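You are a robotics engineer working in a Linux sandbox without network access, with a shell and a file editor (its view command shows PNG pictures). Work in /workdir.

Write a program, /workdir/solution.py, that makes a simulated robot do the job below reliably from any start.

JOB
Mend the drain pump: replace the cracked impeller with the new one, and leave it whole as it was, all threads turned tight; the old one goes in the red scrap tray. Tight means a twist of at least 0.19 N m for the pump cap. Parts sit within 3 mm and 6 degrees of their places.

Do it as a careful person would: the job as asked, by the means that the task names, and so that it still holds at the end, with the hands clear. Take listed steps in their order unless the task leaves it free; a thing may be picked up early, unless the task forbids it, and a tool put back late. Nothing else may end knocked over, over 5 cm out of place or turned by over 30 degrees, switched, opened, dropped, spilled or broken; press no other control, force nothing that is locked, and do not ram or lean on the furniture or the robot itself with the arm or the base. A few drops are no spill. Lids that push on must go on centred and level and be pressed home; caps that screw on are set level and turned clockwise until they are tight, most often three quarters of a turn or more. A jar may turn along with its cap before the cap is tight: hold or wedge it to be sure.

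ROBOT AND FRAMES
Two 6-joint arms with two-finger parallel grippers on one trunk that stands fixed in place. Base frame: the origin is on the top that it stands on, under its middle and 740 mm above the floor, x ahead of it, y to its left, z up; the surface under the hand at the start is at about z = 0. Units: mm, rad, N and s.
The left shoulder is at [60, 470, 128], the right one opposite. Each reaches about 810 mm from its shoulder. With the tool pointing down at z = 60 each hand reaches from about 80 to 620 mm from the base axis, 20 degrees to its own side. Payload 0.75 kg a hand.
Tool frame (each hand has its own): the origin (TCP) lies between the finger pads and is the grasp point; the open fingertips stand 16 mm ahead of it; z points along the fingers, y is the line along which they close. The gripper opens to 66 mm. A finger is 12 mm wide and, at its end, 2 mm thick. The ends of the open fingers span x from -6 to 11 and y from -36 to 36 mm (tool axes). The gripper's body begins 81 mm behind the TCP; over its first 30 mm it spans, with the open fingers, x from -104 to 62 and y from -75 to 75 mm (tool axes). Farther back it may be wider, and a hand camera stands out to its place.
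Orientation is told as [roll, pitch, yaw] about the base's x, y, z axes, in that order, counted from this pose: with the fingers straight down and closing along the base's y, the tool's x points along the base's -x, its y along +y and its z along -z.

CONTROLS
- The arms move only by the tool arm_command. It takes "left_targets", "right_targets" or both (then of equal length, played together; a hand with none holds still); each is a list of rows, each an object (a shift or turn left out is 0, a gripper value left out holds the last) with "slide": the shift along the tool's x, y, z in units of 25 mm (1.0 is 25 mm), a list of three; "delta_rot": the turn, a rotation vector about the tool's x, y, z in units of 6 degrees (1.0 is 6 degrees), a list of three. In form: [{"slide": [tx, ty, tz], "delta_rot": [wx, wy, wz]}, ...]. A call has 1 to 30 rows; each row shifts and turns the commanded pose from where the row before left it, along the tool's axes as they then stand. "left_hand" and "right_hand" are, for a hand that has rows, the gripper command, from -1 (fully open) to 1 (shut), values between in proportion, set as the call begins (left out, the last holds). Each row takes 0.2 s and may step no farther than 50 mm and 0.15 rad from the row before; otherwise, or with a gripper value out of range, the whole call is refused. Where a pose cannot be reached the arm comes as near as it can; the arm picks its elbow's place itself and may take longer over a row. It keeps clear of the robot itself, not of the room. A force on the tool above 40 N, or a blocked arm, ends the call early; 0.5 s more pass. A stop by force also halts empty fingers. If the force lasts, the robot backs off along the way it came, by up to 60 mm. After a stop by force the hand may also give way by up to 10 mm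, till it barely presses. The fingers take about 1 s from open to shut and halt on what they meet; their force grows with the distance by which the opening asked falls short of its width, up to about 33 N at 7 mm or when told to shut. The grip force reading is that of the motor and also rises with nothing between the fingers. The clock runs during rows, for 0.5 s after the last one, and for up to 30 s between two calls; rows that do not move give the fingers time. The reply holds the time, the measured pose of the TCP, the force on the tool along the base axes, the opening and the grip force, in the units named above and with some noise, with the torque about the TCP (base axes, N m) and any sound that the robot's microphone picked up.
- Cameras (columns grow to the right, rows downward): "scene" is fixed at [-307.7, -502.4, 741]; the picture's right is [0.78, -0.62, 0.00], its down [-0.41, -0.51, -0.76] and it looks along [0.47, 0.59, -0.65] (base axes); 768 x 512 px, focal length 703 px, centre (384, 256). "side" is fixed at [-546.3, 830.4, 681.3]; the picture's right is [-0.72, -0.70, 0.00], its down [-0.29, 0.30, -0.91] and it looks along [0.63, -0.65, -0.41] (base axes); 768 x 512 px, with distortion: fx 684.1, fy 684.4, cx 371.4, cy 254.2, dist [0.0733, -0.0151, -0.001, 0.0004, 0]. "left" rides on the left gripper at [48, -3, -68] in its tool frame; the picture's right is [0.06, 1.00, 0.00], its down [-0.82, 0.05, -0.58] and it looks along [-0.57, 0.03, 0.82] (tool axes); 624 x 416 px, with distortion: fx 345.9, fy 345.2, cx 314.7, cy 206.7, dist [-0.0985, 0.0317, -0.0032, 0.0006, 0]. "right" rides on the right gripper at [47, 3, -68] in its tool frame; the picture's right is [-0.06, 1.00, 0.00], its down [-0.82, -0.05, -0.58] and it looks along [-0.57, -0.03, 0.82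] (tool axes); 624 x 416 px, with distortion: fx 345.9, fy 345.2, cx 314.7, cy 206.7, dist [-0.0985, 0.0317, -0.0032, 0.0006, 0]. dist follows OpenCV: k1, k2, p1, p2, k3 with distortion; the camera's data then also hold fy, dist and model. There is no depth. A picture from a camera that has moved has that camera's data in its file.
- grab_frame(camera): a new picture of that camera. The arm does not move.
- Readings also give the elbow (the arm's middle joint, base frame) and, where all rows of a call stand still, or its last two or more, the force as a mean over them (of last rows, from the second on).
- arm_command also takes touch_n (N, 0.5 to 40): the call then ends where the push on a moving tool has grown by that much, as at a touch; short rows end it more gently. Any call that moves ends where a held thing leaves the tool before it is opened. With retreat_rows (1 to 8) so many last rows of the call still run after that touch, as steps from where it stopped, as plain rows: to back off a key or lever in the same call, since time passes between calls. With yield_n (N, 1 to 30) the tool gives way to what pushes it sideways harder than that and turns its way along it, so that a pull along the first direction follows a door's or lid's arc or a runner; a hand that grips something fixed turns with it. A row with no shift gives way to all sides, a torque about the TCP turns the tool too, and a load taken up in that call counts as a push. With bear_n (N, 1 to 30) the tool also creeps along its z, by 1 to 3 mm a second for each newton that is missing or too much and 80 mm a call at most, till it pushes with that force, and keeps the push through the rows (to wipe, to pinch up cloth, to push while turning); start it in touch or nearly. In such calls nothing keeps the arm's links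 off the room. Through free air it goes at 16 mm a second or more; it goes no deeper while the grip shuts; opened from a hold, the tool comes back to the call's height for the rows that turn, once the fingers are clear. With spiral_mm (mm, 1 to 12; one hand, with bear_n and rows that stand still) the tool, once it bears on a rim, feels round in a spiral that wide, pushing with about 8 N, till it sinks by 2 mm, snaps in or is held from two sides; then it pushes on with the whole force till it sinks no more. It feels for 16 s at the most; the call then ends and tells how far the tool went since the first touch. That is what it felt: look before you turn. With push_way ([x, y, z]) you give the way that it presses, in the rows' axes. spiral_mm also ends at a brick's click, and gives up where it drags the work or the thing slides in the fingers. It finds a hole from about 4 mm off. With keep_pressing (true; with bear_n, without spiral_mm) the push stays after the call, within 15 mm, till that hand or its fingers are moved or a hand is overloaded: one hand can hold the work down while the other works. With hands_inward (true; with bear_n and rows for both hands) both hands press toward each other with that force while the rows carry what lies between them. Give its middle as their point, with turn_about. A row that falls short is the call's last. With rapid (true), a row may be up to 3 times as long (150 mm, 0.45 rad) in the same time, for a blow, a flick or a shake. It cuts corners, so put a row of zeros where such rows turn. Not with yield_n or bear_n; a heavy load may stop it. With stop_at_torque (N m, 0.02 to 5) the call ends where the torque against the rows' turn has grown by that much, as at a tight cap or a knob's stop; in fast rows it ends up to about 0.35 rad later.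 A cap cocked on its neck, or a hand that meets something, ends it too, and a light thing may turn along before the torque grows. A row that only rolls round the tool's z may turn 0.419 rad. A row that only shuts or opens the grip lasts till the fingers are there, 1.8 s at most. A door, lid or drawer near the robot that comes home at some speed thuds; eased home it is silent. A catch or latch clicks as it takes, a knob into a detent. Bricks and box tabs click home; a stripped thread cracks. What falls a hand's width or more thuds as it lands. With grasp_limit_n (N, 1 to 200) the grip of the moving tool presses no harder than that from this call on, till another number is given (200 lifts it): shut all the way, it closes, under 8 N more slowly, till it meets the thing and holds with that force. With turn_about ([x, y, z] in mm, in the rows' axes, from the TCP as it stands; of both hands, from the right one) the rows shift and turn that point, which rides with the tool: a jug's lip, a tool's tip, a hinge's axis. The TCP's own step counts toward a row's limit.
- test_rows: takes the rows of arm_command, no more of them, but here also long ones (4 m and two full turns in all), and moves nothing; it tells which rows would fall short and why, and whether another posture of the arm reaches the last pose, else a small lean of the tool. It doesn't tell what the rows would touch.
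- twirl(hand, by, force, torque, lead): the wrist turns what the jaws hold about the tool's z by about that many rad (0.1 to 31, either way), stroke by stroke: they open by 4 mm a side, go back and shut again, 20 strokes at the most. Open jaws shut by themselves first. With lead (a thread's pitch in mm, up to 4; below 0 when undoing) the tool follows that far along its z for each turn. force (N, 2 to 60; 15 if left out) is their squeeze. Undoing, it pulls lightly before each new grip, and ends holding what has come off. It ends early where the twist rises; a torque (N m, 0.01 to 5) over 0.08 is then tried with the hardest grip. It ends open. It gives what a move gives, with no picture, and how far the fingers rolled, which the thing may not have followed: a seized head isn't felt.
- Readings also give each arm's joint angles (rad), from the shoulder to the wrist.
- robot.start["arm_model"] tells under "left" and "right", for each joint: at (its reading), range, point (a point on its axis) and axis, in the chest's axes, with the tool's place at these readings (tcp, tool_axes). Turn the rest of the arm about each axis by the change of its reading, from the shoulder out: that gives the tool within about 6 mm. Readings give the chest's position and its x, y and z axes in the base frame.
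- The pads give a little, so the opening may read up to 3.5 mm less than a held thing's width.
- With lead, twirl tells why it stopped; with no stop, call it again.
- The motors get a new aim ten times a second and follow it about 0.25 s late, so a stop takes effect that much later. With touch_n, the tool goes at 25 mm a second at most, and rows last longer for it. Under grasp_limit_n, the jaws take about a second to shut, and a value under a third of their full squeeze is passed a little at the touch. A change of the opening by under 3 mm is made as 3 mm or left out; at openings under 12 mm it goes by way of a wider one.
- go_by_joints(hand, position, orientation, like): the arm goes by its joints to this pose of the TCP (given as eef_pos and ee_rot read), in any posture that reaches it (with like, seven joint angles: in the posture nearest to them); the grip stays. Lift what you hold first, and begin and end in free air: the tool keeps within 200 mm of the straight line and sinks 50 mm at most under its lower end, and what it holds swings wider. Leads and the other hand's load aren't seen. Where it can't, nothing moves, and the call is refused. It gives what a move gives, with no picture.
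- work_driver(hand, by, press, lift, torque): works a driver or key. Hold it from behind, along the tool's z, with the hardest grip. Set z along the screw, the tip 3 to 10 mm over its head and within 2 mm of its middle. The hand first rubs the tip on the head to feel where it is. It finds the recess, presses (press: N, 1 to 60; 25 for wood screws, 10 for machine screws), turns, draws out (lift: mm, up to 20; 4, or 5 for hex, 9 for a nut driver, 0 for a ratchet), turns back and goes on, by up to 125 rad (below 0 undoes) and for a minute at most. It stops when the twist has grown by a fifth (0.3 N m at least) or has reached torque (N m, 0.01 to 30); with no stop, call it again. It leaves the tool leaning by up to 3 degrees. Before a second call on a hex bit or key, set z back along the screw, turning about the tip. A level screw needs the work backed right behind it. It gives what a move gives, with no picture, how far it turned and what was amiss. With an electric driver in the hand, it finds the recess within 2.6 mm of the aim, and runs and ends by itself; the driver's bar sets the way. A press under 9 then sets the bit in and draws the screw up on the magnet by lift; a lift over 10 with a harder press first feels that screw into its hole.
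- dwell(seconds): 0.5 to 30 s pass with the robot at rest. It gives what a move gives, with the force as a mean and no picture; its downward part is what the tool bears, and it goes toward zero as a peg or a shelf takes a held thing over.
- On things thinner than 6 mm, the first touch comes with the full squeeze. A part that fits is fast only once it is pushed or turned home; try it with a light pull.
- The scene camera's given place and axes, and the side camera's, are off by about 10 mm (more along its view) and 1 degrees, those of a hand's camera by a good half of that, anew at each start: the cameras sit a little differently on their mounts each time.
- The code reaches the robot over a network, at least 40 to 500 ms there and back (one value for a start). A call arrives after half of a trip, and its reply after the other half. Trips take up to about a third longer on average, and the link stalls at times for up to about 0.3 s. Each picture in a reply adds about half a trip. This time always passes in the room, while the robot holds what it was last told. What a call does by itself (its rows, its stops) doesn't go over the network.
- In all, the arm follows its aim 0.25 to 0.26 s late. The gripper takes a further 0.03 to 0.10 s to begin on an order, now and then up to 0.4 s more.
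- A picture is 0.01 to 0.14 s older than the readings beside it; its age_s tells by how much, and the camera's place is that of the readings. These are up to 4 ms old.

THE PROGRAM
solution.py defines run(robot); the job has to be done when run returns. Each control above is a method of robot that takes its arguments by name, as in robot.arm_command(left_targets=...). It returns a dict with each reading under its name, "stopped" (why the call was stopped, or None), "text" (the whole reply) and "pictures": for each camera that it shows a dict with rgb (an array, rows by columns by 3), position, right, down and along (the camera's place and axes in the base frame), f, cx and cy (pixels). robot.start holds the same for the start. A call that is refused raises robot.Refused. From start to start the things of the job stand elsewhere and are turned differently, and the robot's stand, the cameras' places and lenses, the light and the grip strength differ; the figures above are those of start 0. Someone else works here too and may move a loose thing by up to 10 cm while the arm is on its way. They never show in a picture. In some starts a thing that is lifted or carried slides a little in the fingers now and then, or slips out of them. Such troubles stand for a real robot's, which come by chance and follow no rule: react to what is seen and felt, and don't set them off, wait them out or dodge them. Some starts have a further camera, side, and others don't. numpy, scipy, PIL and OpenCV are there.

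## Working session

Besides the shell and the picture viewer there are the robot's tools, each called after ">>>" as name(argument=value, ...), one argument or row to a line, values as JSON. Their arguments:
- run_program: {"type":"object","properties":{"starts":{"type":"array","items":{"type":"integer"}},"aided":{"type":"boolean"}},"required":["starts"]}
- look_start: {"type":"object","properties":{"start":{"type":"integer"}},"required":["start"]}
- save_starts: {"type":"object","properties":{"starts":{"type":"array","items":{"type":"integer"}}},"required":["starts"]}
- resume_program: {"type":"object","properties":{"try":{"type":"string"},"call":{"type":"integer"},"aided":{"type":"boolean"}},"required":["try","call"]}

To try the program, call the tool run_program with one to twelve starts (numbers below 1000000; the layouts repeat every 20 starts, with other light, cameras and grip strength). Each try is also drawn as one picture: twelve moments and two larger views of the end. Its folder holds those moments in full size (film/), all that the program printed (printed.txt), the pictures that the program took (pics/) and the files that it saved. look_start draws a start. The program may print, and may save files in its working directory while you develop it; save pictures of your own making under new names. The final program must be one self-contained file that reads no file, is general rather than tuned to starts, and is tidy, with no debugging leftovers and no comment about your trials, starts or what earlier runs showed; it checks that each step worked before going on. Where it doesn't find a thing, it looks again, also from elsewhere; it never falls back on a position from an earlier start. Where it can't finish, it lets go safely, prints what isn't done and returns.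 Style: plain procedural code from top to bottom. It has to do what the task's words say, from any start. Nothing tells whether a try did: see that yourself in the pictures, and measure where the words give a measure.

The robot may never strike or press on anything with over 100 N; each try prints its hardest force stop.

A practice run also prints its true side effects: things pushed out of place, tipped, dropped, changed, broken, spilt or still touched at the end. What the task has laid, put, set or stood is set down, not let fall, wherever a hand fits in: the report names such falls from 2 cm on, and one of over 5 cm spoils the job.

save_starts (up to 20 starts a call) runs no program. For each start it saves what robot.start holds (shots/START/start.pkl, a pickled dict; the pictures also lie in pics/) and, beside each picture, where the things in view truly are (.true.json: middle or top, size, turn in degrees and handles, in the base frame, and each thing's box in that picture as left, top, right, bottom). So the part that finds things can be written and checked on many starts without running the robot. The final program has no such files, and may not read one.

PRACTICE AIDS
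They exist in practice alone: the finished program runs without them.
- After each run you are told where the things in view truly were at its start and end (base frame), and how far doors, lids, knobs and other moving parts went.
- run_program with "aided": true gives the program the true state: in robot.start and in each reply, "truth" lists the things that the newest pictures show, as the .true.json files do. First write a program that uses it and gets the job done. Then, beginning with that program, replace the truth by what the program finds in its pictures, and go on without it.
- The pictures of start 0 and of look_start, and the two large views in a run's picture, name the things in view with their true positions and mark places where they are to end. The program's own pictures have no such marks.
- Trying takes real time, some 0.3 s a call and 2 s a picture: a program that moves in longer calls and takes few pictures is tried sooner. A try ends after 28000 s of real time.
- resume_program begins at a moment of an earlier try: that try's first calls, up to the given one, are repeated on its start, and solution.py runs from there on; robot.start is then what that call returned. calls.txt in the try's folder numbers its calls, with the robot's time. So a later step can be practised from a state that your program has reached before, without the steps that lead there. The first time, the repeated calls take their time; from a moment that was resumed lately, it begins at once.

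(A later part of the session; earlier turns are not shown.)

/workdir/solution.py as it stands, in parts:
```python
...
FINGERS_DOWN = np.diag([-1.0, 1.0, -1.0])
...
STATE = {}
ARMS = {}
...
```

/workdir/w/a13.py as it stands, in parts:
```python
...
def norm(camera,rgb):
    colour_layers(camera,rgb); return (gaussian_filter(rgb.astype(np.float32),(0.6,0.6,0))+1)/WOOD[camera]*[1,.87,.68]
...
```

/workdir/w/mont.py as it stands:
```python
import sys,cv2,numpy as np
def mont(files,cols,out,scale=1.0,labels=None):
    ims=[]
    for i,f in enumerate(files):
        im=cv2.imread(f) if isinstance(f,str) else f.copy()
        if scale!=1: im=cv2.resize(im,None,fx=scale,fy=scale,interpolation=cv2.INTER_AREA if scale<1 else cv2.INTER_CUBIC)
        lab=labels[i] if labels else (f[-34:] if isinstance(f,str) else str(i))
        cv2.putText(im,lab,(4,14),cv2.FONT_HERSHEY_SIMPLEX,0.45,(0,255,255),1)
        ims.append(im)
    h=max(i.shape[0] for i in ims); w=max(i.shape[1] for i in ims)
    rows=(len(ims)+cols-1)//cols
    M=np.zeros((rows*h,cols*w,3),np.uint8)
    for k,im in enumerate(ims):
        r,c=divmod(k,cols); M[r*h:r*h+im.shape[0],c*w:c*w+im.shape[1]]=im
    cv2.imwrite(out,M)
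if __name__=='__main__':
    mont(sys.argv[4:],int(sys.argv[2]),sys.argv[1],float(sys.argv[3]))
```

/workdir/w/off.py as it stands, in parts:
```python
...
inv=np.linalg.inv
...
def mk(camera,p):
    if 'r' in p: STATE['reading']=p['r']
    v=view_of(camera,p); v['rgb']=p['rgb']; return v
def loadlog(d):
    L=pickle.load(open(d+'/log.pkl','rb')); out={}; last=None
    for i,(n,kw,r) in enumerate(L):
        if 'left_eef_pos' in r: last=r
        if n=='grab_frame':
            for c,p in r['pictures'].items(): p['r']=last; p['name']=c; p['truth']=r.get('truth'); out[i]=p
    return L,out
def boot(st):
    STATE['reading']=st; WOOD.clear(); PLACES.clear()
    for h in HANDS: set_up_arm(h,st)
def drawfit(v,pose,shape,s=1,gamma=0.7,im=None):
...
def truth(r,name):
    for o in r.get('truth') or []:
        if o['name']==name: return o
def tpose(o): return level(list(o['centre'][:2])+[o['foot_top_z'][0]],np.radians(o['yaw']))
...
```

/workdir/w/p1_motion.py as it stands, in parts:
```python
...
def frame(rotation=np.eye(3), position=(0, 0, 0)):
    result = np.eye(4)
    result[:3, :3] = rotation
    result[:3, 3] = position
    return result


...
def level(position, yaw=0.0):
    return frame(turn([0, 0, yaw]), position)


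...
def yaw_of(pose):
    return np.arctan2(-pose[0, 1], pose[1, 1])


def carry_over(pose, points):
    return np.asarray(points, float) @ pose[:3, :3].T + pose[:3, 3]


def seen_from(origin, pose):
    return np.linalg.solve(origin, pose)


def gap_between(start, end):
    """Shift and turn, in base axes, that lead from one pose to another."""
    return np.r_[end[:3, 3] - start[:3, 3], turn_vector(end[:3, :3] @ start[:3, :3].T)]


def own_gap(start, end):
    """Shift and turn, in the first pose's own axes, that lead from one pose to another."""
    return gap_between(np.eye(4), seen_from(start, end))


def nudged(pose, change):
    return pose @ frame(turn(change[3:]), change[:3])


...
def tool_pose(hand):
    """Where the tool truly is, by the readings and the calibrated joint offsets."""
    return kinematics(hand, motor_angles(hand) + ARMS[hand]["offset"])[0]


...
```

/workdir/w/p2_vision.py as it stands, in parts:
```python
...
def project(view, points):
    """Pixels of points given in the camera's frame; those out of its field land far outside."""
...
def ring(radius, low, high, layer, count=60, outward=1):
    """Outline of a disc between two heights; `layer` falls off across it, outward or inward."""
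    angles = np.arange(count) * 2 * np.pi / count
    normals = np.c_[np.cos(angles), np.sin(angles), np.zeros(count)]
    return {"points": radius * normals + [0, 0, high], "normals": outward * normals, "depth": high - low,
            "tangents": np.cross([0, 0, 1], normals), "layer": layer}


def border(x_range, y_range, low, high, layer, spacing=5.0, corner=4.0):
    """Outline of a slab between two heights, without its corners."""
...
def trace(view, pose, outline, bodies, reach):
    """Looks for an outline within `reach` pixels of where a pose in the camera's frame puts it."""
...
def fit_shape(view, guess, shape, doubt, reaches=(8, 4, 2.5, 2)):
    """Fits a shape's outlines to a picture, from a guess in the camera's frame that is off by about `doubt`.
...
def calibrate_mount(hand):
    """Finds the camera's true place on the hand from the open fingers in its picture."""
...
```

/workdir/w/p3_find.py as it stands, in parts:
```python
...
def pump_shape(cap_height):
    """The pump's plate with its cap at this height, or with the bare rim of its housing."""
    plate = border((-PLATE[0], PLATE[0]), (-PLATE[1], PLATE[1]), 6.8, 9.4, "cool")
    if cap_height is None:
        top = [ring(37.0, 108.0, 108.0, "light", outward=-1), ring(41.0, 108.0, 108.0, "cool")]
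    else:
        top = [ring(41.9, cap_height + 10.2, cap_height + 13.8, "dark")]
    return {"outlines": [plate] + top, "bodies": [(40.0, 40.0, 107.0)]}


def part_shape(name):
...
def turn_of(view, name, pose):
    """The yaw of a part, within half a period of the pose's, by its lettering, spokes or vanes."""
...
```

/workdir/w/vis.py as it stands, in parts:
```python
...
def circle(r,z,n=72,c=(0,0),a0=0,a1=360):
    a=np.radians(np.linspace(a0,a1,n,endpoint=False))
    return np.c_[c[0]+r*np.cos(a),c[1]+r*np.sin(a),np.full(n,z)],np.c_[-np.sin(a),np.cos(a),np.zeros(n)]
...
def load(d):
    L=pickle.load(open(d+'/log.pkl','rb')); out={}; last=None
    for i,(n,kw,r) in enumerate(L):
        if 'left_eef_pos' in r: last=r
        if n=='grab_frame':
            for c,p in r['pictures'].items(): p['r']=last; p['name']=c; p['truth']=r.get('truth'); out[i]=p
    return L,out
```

View /workdir/w/m1.png

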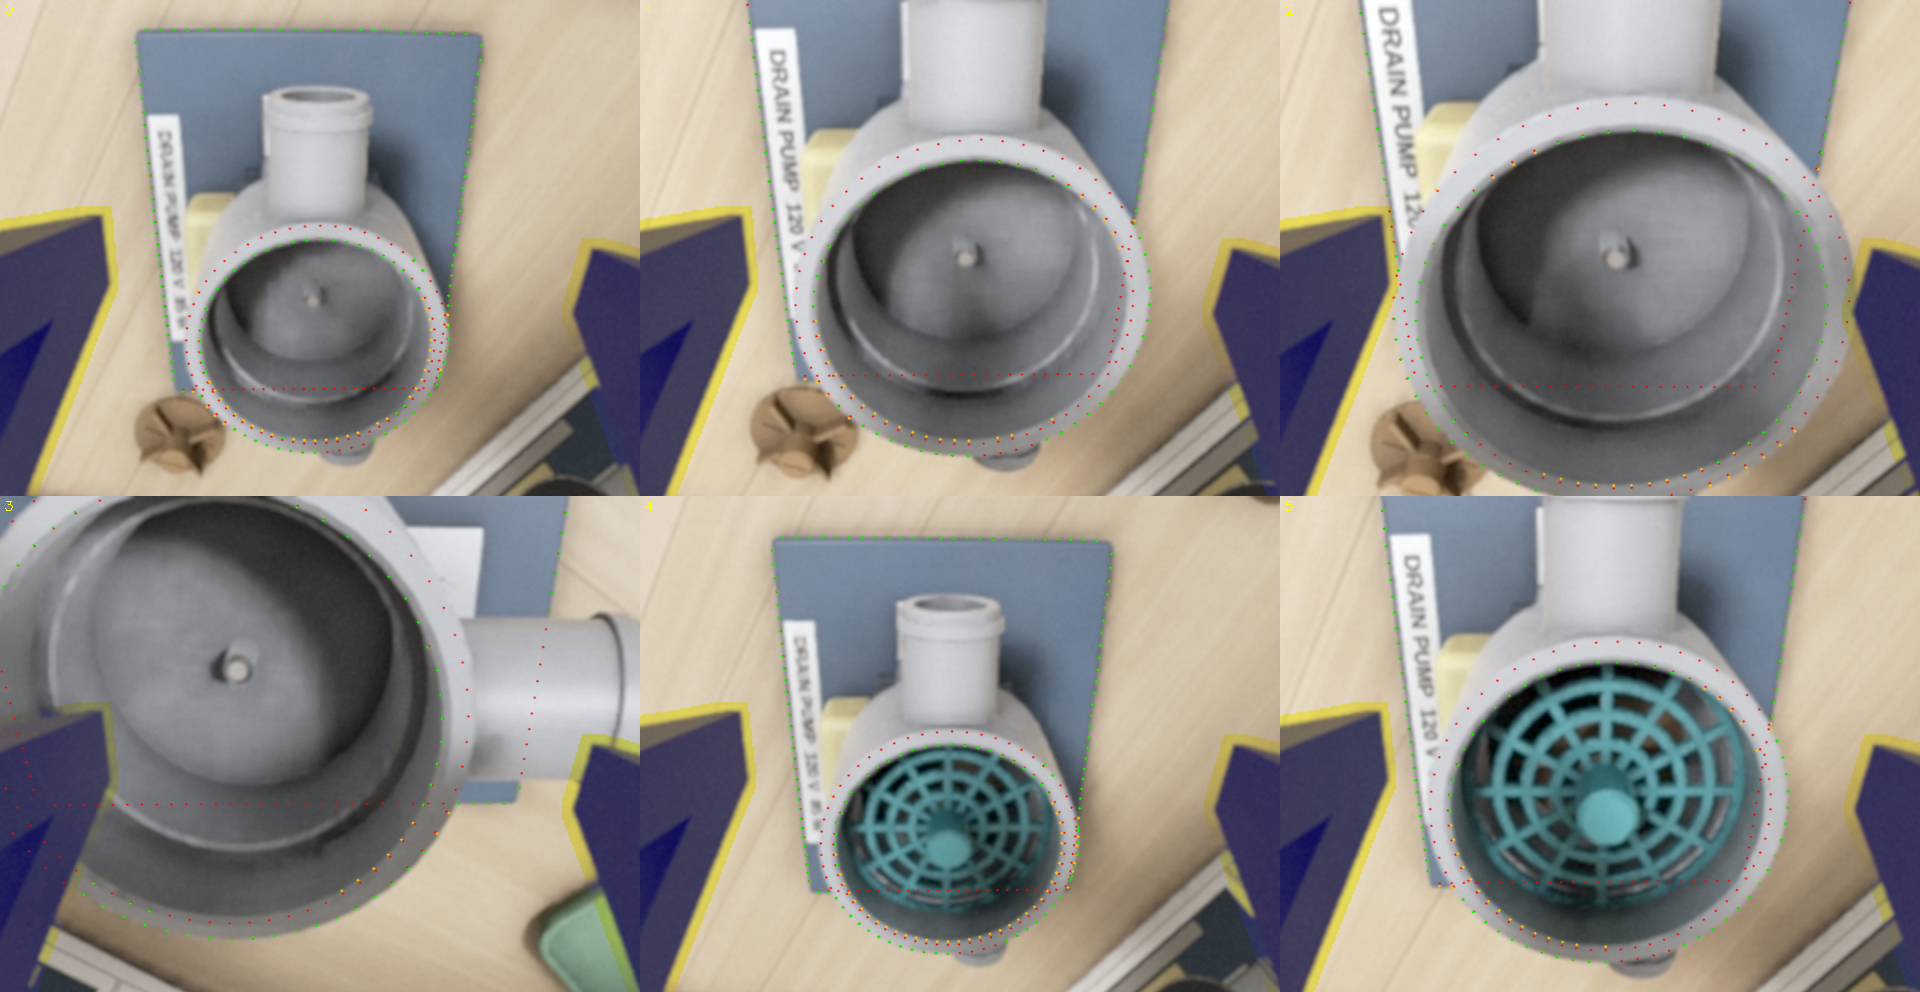

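```bash
cd /workdir && cat >> w/off.py <<'EOF'
def fit_dims(items, make, x0, doubt, reaches=(5,3,2), fixed_prior=None):
    """items: list of (view, pose in camera); make(x)->shape"""
    x=np.array(x0,float); n=len(x); ch=np.zeros((len(items),6))
    for reach in reaches:
        T=[]
        for (v,g),c in zip(items,ch):
            sh=make(x); pose=nudged(g,c); row=[]
            for k,o in enumerate(sh['outlines']):
                Pp,E,A,_=trace(v,pose,o,sh['bodies'],reach)
                eye=inv(pose)[:3,3]; Q=o['points'].copy(); low=((eye-Q)*o['normals']).sum(1)>0; Q[low,2]-=o['depth']
                idx=np.array([np.argmin(np.linalg.norm(Q-p,axis=1)) for p in Pp],int)
                row.append((k,idx,low[idx],E,A))
            T.append(row)
        def res(z):
            sh=make(z[:n]); out=[(z[:n]-x0)/(fixed_prior if fixed_prior is not None else 3.0)]
            for j,((v,g),row) in enumerate(zip(items,T)):
                c=z[n+6*j:n+6*j+6]; pose=nudged(g,c); out.append(c/doubt)
                for k,idx,low,E,A in row:
                    if len(idx)==0: continue
                    o=sh['outlines'][k]; Q=o['points'][idx].copy(); Q[low,2]-=o['depth']
                    out.append(((project(v,carry_over(pose,Q))-E)*A).sum(1)/0.4)
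            return np.concatenate(out)
        s=least_squares(res,np.r_[x,ch.ravel()],loss='cauchy',x_scale='jac')
        x=s.x[:n]; ch=s.x[n:].reshape(-1,6)
        print(reach,x,'median',np.median(abs(s.fun))*0.4)
    return x,[nudged(g,c) for (v,g),c in zip(items,ch)]
EOF
cat > w/b3.py <<'EOF'
exec(open('w/off.py').read())
Ls={};P={}
for d in ('009','010','011'):
    Ls[d],P[d]=loadlog(f'runs/{d}_start0')
st=pickle.load(open('shots/0/start.pkl','rb'))
boot(st)
h='left'
def fake(p):
    globals()['look']=lambda c: mk(c,p)
p=P['009'][12]; fake(p); STATE['reading']=p['r']
print(calibrate_mount(h), ARMS[h]['mount'][:3,3])
PLACES['pump']=level([255,55,0],np.radians(-59))
ims=[];items=[]
def make(x):
    return {"outlines":[border((-80,80),(-65,65),6.8,9.4,"cool"),ring(x[0],x[1],x[1],"light",outward=-1),ring(x[2],x[3],x[3],"cool")],"bodies":[(40,40,106)]}
for d,i in (('011',36),('011',38),('011',40),('011',42),('009',12),('009',14),('010',24),('010',26)):
    v=mk(h,P[d][i]); shape=make([36,108,42,108])
    seen,info,counts=fit_shape(v, seen_from(v["pose"], PLACES['pump']), shape,[12, 12, 8, 0.05, 0.05, 0.1], (24, 16, 8, 4, 2.5, 2))
    print(d,i,counts.tolist(),own_gap(seen,seen_from(v['pose'],PLACES['pump']))*D)
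    items.append((v,seen))
x,poses=fit_dims(items,make,[36,108,42,108],np.array([5,5,5,.05,.05,.05]),fixed_prior=np.array([3,.3,3,.3]))
for (v,_),s in zip(items,poses):
    print(own_gap(s,seen_from(v['pose'],PLACES['pump']))*D, fit_shape(v,s,make(x),[12, 12, 8, 0.05, 0.05, 0.1],(2,))[2].tolist())
    ims.append(drawfit(v,s,make(x),s=2.5)[:620,400:1200])
mont(ims[:6],3,'w/m1.png',0.7)
EOF
python3 w/b3.py
```

```text
True [ 41.11  -7.11 -71.82]
011 36 [[83, 90], [60, 60], [27, 60]] [ 2.63  5.24  0.04  1.93  0.04 -2.56]
011 38 [[41, 43], [60, 60], [23, 60]] [ 4.35  5.47 -0.51  2.07 -0.64 -2.6 ]
011 40 [[16, 29], [57, 60], [20, 53]] [ 2.24  5.26 -0.32  2.36 -0.04 -0.44]
011 42 [[11, 26], [39, 45], [12, 40]] [ 3.07  5.02 -0.13  2.1  -0.43 -2.78]
009 12 [[85, 91], [60, 60], [27, 60]] [ 2.72  5.06  0.25  1.88 -0.04 -2.63]
009 14 [[41, 44], [60, 60], [25, 60]] [ 3.45  5.32 -0.24  2.06 -0.48 -2.55]
010 24 [[83, 90], [60, 60], [27, 60]] [ 3.16  5.22  0.41  1.88 -0.1  -2.5 ]
010 26 [[41, 45], [60, 60], [28, 60]] [ 4.49  5.35 -0.36  1.99 -0.86 -2.52]
5 [ 35.94 107.13  41.38 107.31] median 0.16042657571795887
3 [ 35.92 107.14  41.32 107.33] median 0.15714617911203294
2 [ 35.89 107.23  41.29 107.42] median 0.08802317616600476
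[ 2.73  5.31 -1.15  2.    0.11 -2.59] [[83, 90], [60, 60], [27, 60]]
[ 3.33  5.39 -1.43  2.06 -0.06 -2.8 ] [[44, 44], [60, 60], [29, 60]]
[ 2.49  4.6  -1.51  2.02 -0.01 -2.87] [[21, 25], [58, 60], [34, 54]]
[ 2.83  5.22 -1.31  2.15 -0.27 -2.94] [[16, 26], [39, 45], [24, 41]]
[ 2.82  5.2  -1.08  1.96  0.05 -2.61] [[85, 91], [60, 60], [27, 60]]
[ 3.1   5.25 -1.32  2.05 -0.21 -2.84] [[43, 44], [60, 60], [28, 60]]
[ 3.28  5.34 -0.91  1.96 -0.02 -2.48] [[85, 90], [60, 60], [29, 60]]
[ 3.53  5.26 -1.33  1.99 -0.29 -2.75] [[43, 44], [60, 60], [28, 60]]
```

```bash
cd /workdir && sed -i 's/top = \[ring(37.0, 108.0, 108.0, "light", outward=-1), ring(41.0, 108.0, 108.0, "cool")\]/top = [ring(35.95, 107.6, 107.6, "light", outward=-1), ring(41.4, 107.6, 107.6, "cool")]/' w/p3_find.py && python3 w/b2.py && cat > w/b4.py <<'EOF'
exec(open('w/off.py').read())
Ls={};P={}
for d in ('009','010','011'):
    Ls[d],P[d]=loadlog(f'runs/{d}_start0')
st=pickle.load(open('shots/0/start.pkl','rb'))
boot(st); A,PL=pickle.load(open('w/cal0.pkl','rb')); ARMS.update(A); PLACES.update(PL)
h='left'; ims=[]
for d,i,name,tn in (('010',21,'strainer','coin strainer'),('010',18,'strainer','coin strainer'),('010',13,'strainer','coin strainer'),('009',18,'strainer','coin strainer'),
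   ('011',21,'cracked impeller','cracked impeller'),('011',25,'cracked impeller','cracked impeller'),('011',30,'cracked impeller','cracked impeller'),('010',30,'cracked impeller','cracked impeller'),('011',33,'cracked impeller','cracked impeller'),
   ('009',6,'cap','pump cap'),('009',9,'cap','pump cap')):
    p=P[d][i]; v=mk(h,p); o=truth(p,tn)
    if o is None: print(d,i,'no truth'); continue
    T=tpose(o); shape=part_shape(name)
    seen,info,counts=fit_shape(v, seen_from(v["pose"], T), shape,[4,4,3,0.03,0.03,0.001], (12, 8, 4, 2.5, 2))
    W=v['pose']@seen
    print(d,i,name,counts.tolist(),gap_between(T,W)*D, 'turn',np.degrees(turn_of(v,name,W)),o['yaw'])
    ims.append(drawfit(v,seen,shape,s=2.5)[:620,400:1200])
mont(ims,4,'w/m1.png',0.6)
EOF
python3 w/b4.py
```

```text
True [ 41.11  -7.11 -71.82]
011 36 True [ 0.    0.01 -0.01  0.01 -0.    0.  ] [ 0.    0.08  0.07 -1.92  0.25  0.  ] [261.17  62.42] -56.37482741236328
011 38 True [ 0.71  0.11 -0.2   0.04 -0.31  0.01] [-0.02  0.11  0.04 -2.    0.2  -2.79] [258.96  60.7 ] -59.17370464467923
011 40 None
011 42 None
009 12 True [ 0.08 -0.06  0.17 -0.03 -0.09 -0.04] [-0.03  0.13  0.01 -1.99  0.16 -2.78] [259.11  60.43] -59.12786719918164
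009 14 True [ 0.46  0.12 -0.08  0.07 -0.33  0.02] [-0.02  0.16 -0.02 -2.03  0.11 -2.82] [259.48  59.98] -59.184675449579466
009 18 None
009 20 None
010 24 True [ 0.22 -0.04  0.13 -0.07 -0.04  0.04] [-0.03  0.19 -0.07 -2.02  0.09 -2.75] [259.67  59.72] -59.12086001927823
010 26 True [ 1.12  0.01 -0.22  0.01 -0.51  0.05] [-0.03  0.18 -0.07 -2.02  0.08 -2.71] [259.68  59.79] -59.08996810131179
010 30 None
010 4 None
010 11 None
010 13 None
011 19 None
011 21 None
010 21 strainer [[44, 44], [17, 24]] [ 2.84  2.4   0.9  -0.57 -0.37  0.  ] turn -60.10289528426654 -60.0
010 18 strainer [[30, 30], [6, 12]] [ 2.6   2.15  0.83 -0.44 -0.55 -0.  ] turn -60.101634381622375 -60.0
010 13 strainer [[7, 33], [0, 12]] [ 0.21  0.32  0.38  0.02 -0.11 -0.  ] turn -72.85405185675977 -59.0
009 18 strainer [[8, 48], [6, 24]] [-0.06 -0.23 -0.19  0.12 -0.09 -0.  ] turn -73.42710760699198 -59.0
011 21 cracked impeller [[5, 37], [2, 37]] [ 1.9   0.62  0.12  0.03 -0.02 -0.  ] turn -72.06028223367525 -58.0
011 25 cracked impeller [[3, 35], [1, 35]] [ 1.81 -0.04  0.71 -0.07 -0.08  0.  ] turn -81.07095254687685 -63.0
011 30 cracked impeller [[5, 36], [1, 36]] [ 0.27 -0.12 -0.14  0.02  0.05  0.  ] turn -88.37350869741209 -64.0
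010 30 cracked impeller [[13, 60], [2, 60]] [-1.75  0.73  0.1  -0.02 -0.04 -0.  ] turn -59.30928406211591 -59.0
011 33 cracked impeller [[58, 60], [23, 60]] [5.45 3.34 0.01 0.04 0.08 0.  ] turn -32.73632952018711 -33.0
009 6 cap [[5, 23]] [ 2.18  1.7   0.91  0.02 -0.11  0.  ] turn 136.48175324406736 136.0
009 9 cap [[35, 37]] [ 1.66  4.54 -0.3   0.47  0.09  0.  ] turn 138.19963347419827 136.0
```

View /workdir/w/m1.png

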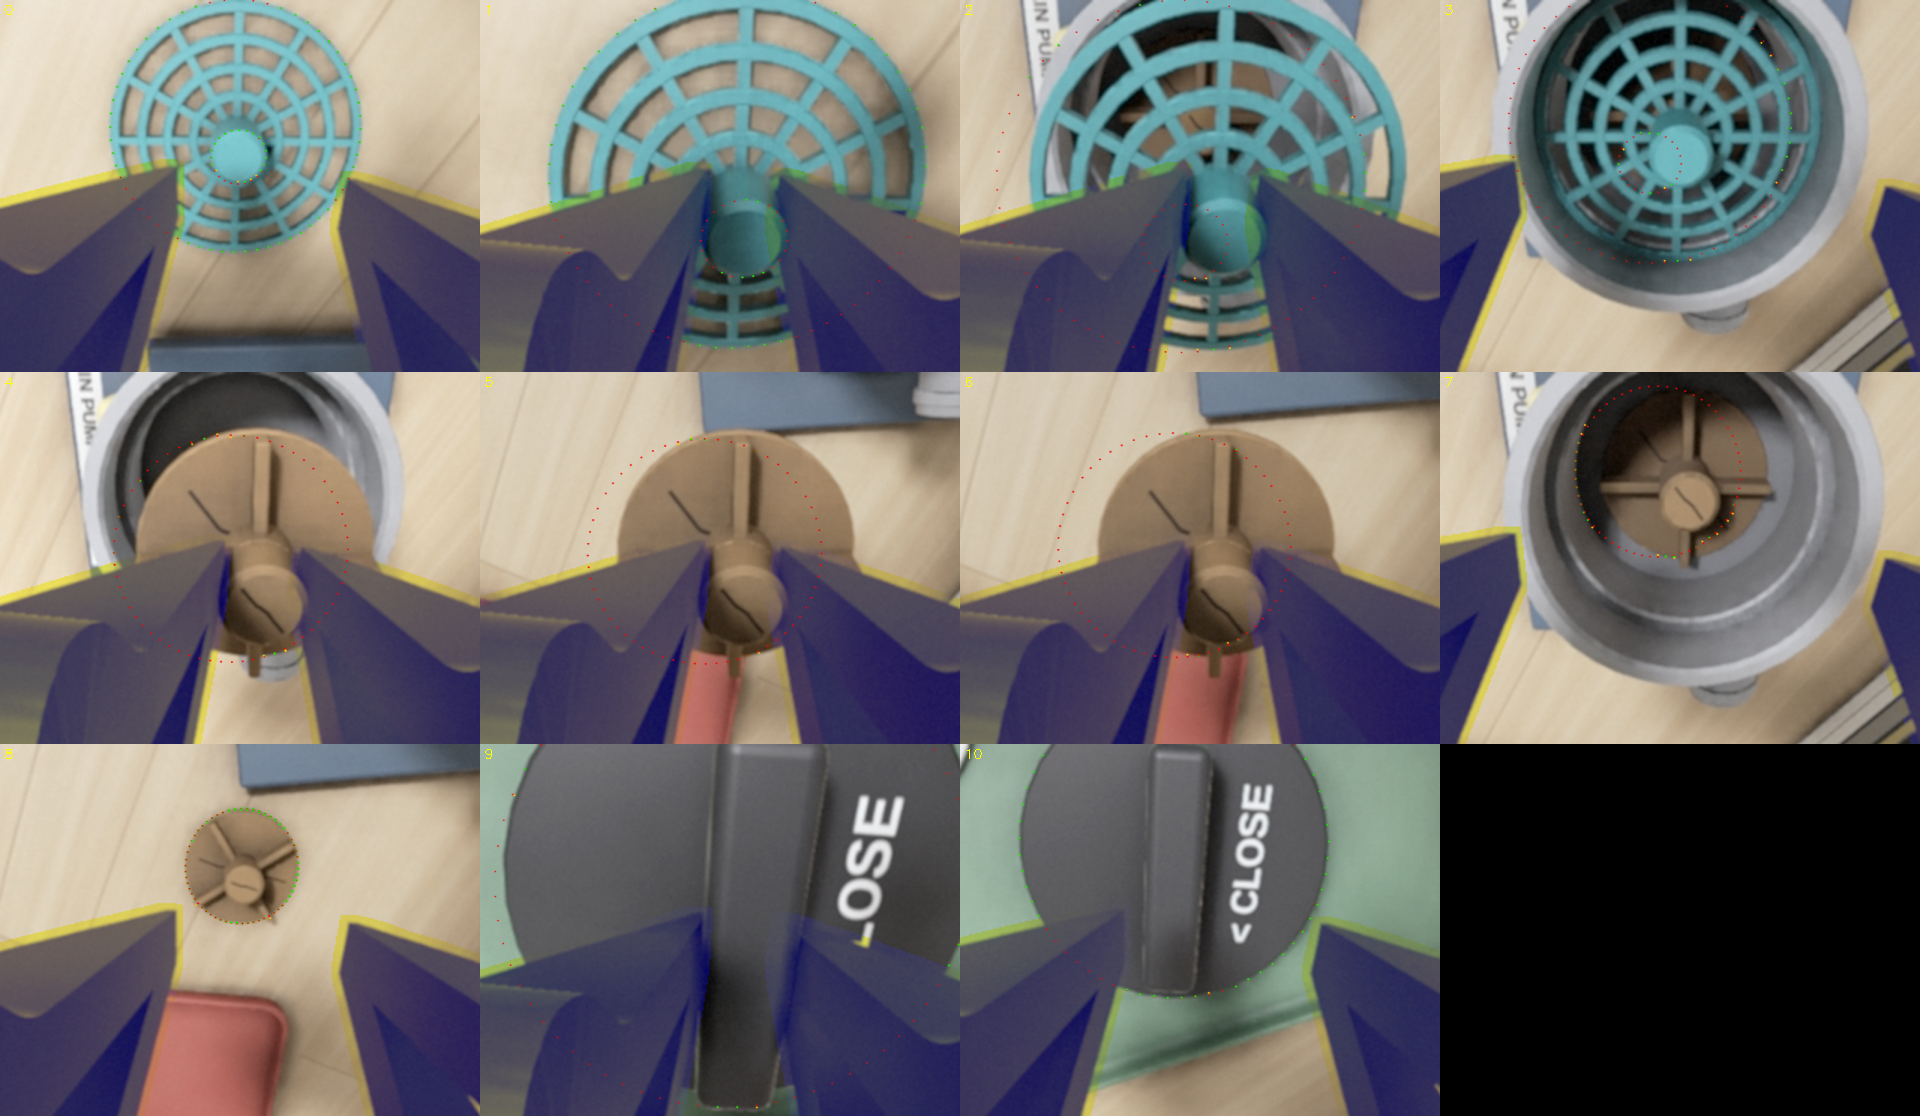

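```bash
cd /workdir && cat > w/b5.py <<'EOF'
exec(open('w/off.py').read())
Ls={};P={}
for d in ('009','010','011'):
    Ls[d],P[d]=loadlog(f'runs/{d}_start0')
st=pickle.load(open('shots/0/start.pkl','rb'))
boot(st); A,PL=pickle.load(open('w/cal0.pkl','rb')); ARMS.update(A); PLACES.update(PL)
h='left'; ims=[]
def draw(v,pose,lines,s=5,box=None):
    im=(255*(v['rgb'][...,::-1]/255)**0.6).astype(np.uint8); im=cv2.resize(im,None,fx=s,fy=s,interpolation=cv2.INTER_CUBIC)
    for pts,c in lines:
        U=(project(v,carry_over(pose,pts))+.5)*s-.5
        for u in U: cv2.circle(im,tuple(int(x) for x in u*16),14,c,-1,cv2.LINE_AA,4)
    c=((project(v,carry_over(pose,np.array([[0,0,box[0]]])))[0])*s).astype(int); r=box[1]
    im=cv2.copyMakeBorder(im,r,r,r,r,0); return im[c[1]:c[1]+2*r,c[0]:c[0]+2*r]
def circ(r,z,n=24): a=np.arange(n)*2*np.pi/n; return np.c_[r*np.cos(a),r*np.sin(a),0*a+z]
for d,i in (('011',38),('011',40),('011',42)):
    v=mk(h,P[d][i]); seen,info,counts=fit_shape(v, seen_from(v["pose"], PLACES['pump']), pump_shape(None),[2,2,1,.005,.005,.005], (8, 4, 2.5, 2))
    ims.append(draw(v,seen,[(circ(3,60,12),(0,255,0)),(circ(3,70,12),(0,0,255)),(circ(3,76,12),(255,0,0))],s=8,box=(68,250)))
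for d,i,name,dz in (('011',25,'cracked impeller',33),('011',21,'cracked impeller',33),('011',33,'cracked impeller',None),('010',18,'strainer',23.5),('010',13,'strainer',23.5)):
    v=mk(h,P[d][i]); 
    if dz: g=tool_pose(h)@inv(frame(FINGERS_DOWN,(0,0,dz)))
    else: g=level([262,-72,0],np.radians(-33))
    seen,info,counts=fit_shape(v, seen_from(v["pose"], g), part_shape(name),[4,2,3,.01,.03,.001], (24,16,8, 4, 2.5, 2))
    W=v['pose']@seen; yaw=turn_of(v,name,W); W=W@level([0,0,0],yaw-yaw_of(W)); seen=seen_from(v['pose'],W)
    print(d,i,counts.tolist(),own_gap(W,tool_pose(h)@frame(FINGERS_DOWN))*D,np.degrees(yaw))
    if name=='strainer': L=[(circ(35,2.5,60),(0,255,0)),(circ(7,18.5),(0,0,255))]
    else:
        L=[(circ(24,3,60),(0,255,0)),(circ(7,26),(0,0,255))]
        for k in range(4):
            for z,c in ((14,(255,0,0)),):
                L.append((carry_over(level([0,0,0],k*np.pi/2),np.array([(x,y,z) for x in np.arange(8,23.1,1.5) for y in (-1.5,1.5)])),c))
    ims.append(draw(v,seen,L,s=(8 if dz is None else 2 if name=='strainer' else 2.8),box=(8,250)))
mont(ims,4,'w/m1.png',0.95)
EOF
python3 w/b5.py
```

```text
011 25 [[29, 37], [25, 37]] [ 1.39  0.07 31.93  0.04  0.12 -5.42] -61.07565001346811
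011 21 [[8, 37], [34, 37]] [ 1.23  1.03 31.28  0.07 -0.41 20.36] -82.17719891471322
011 33 [[58, 60], [23, 60]] [-19.1    7.1  155.37   2.05  -0.08 -34.99] -32.73633391304222
010 18 [[30, 30], [6, 12]] [ 2.24  0.17 21.46  0.12  0.59 -2.76] -60.30384650454005
010 13 [[28, 30], [5, 12]] [ 2.3   0.15 21.43  0.08  1.28 -2.76] -58.87184270638411
```

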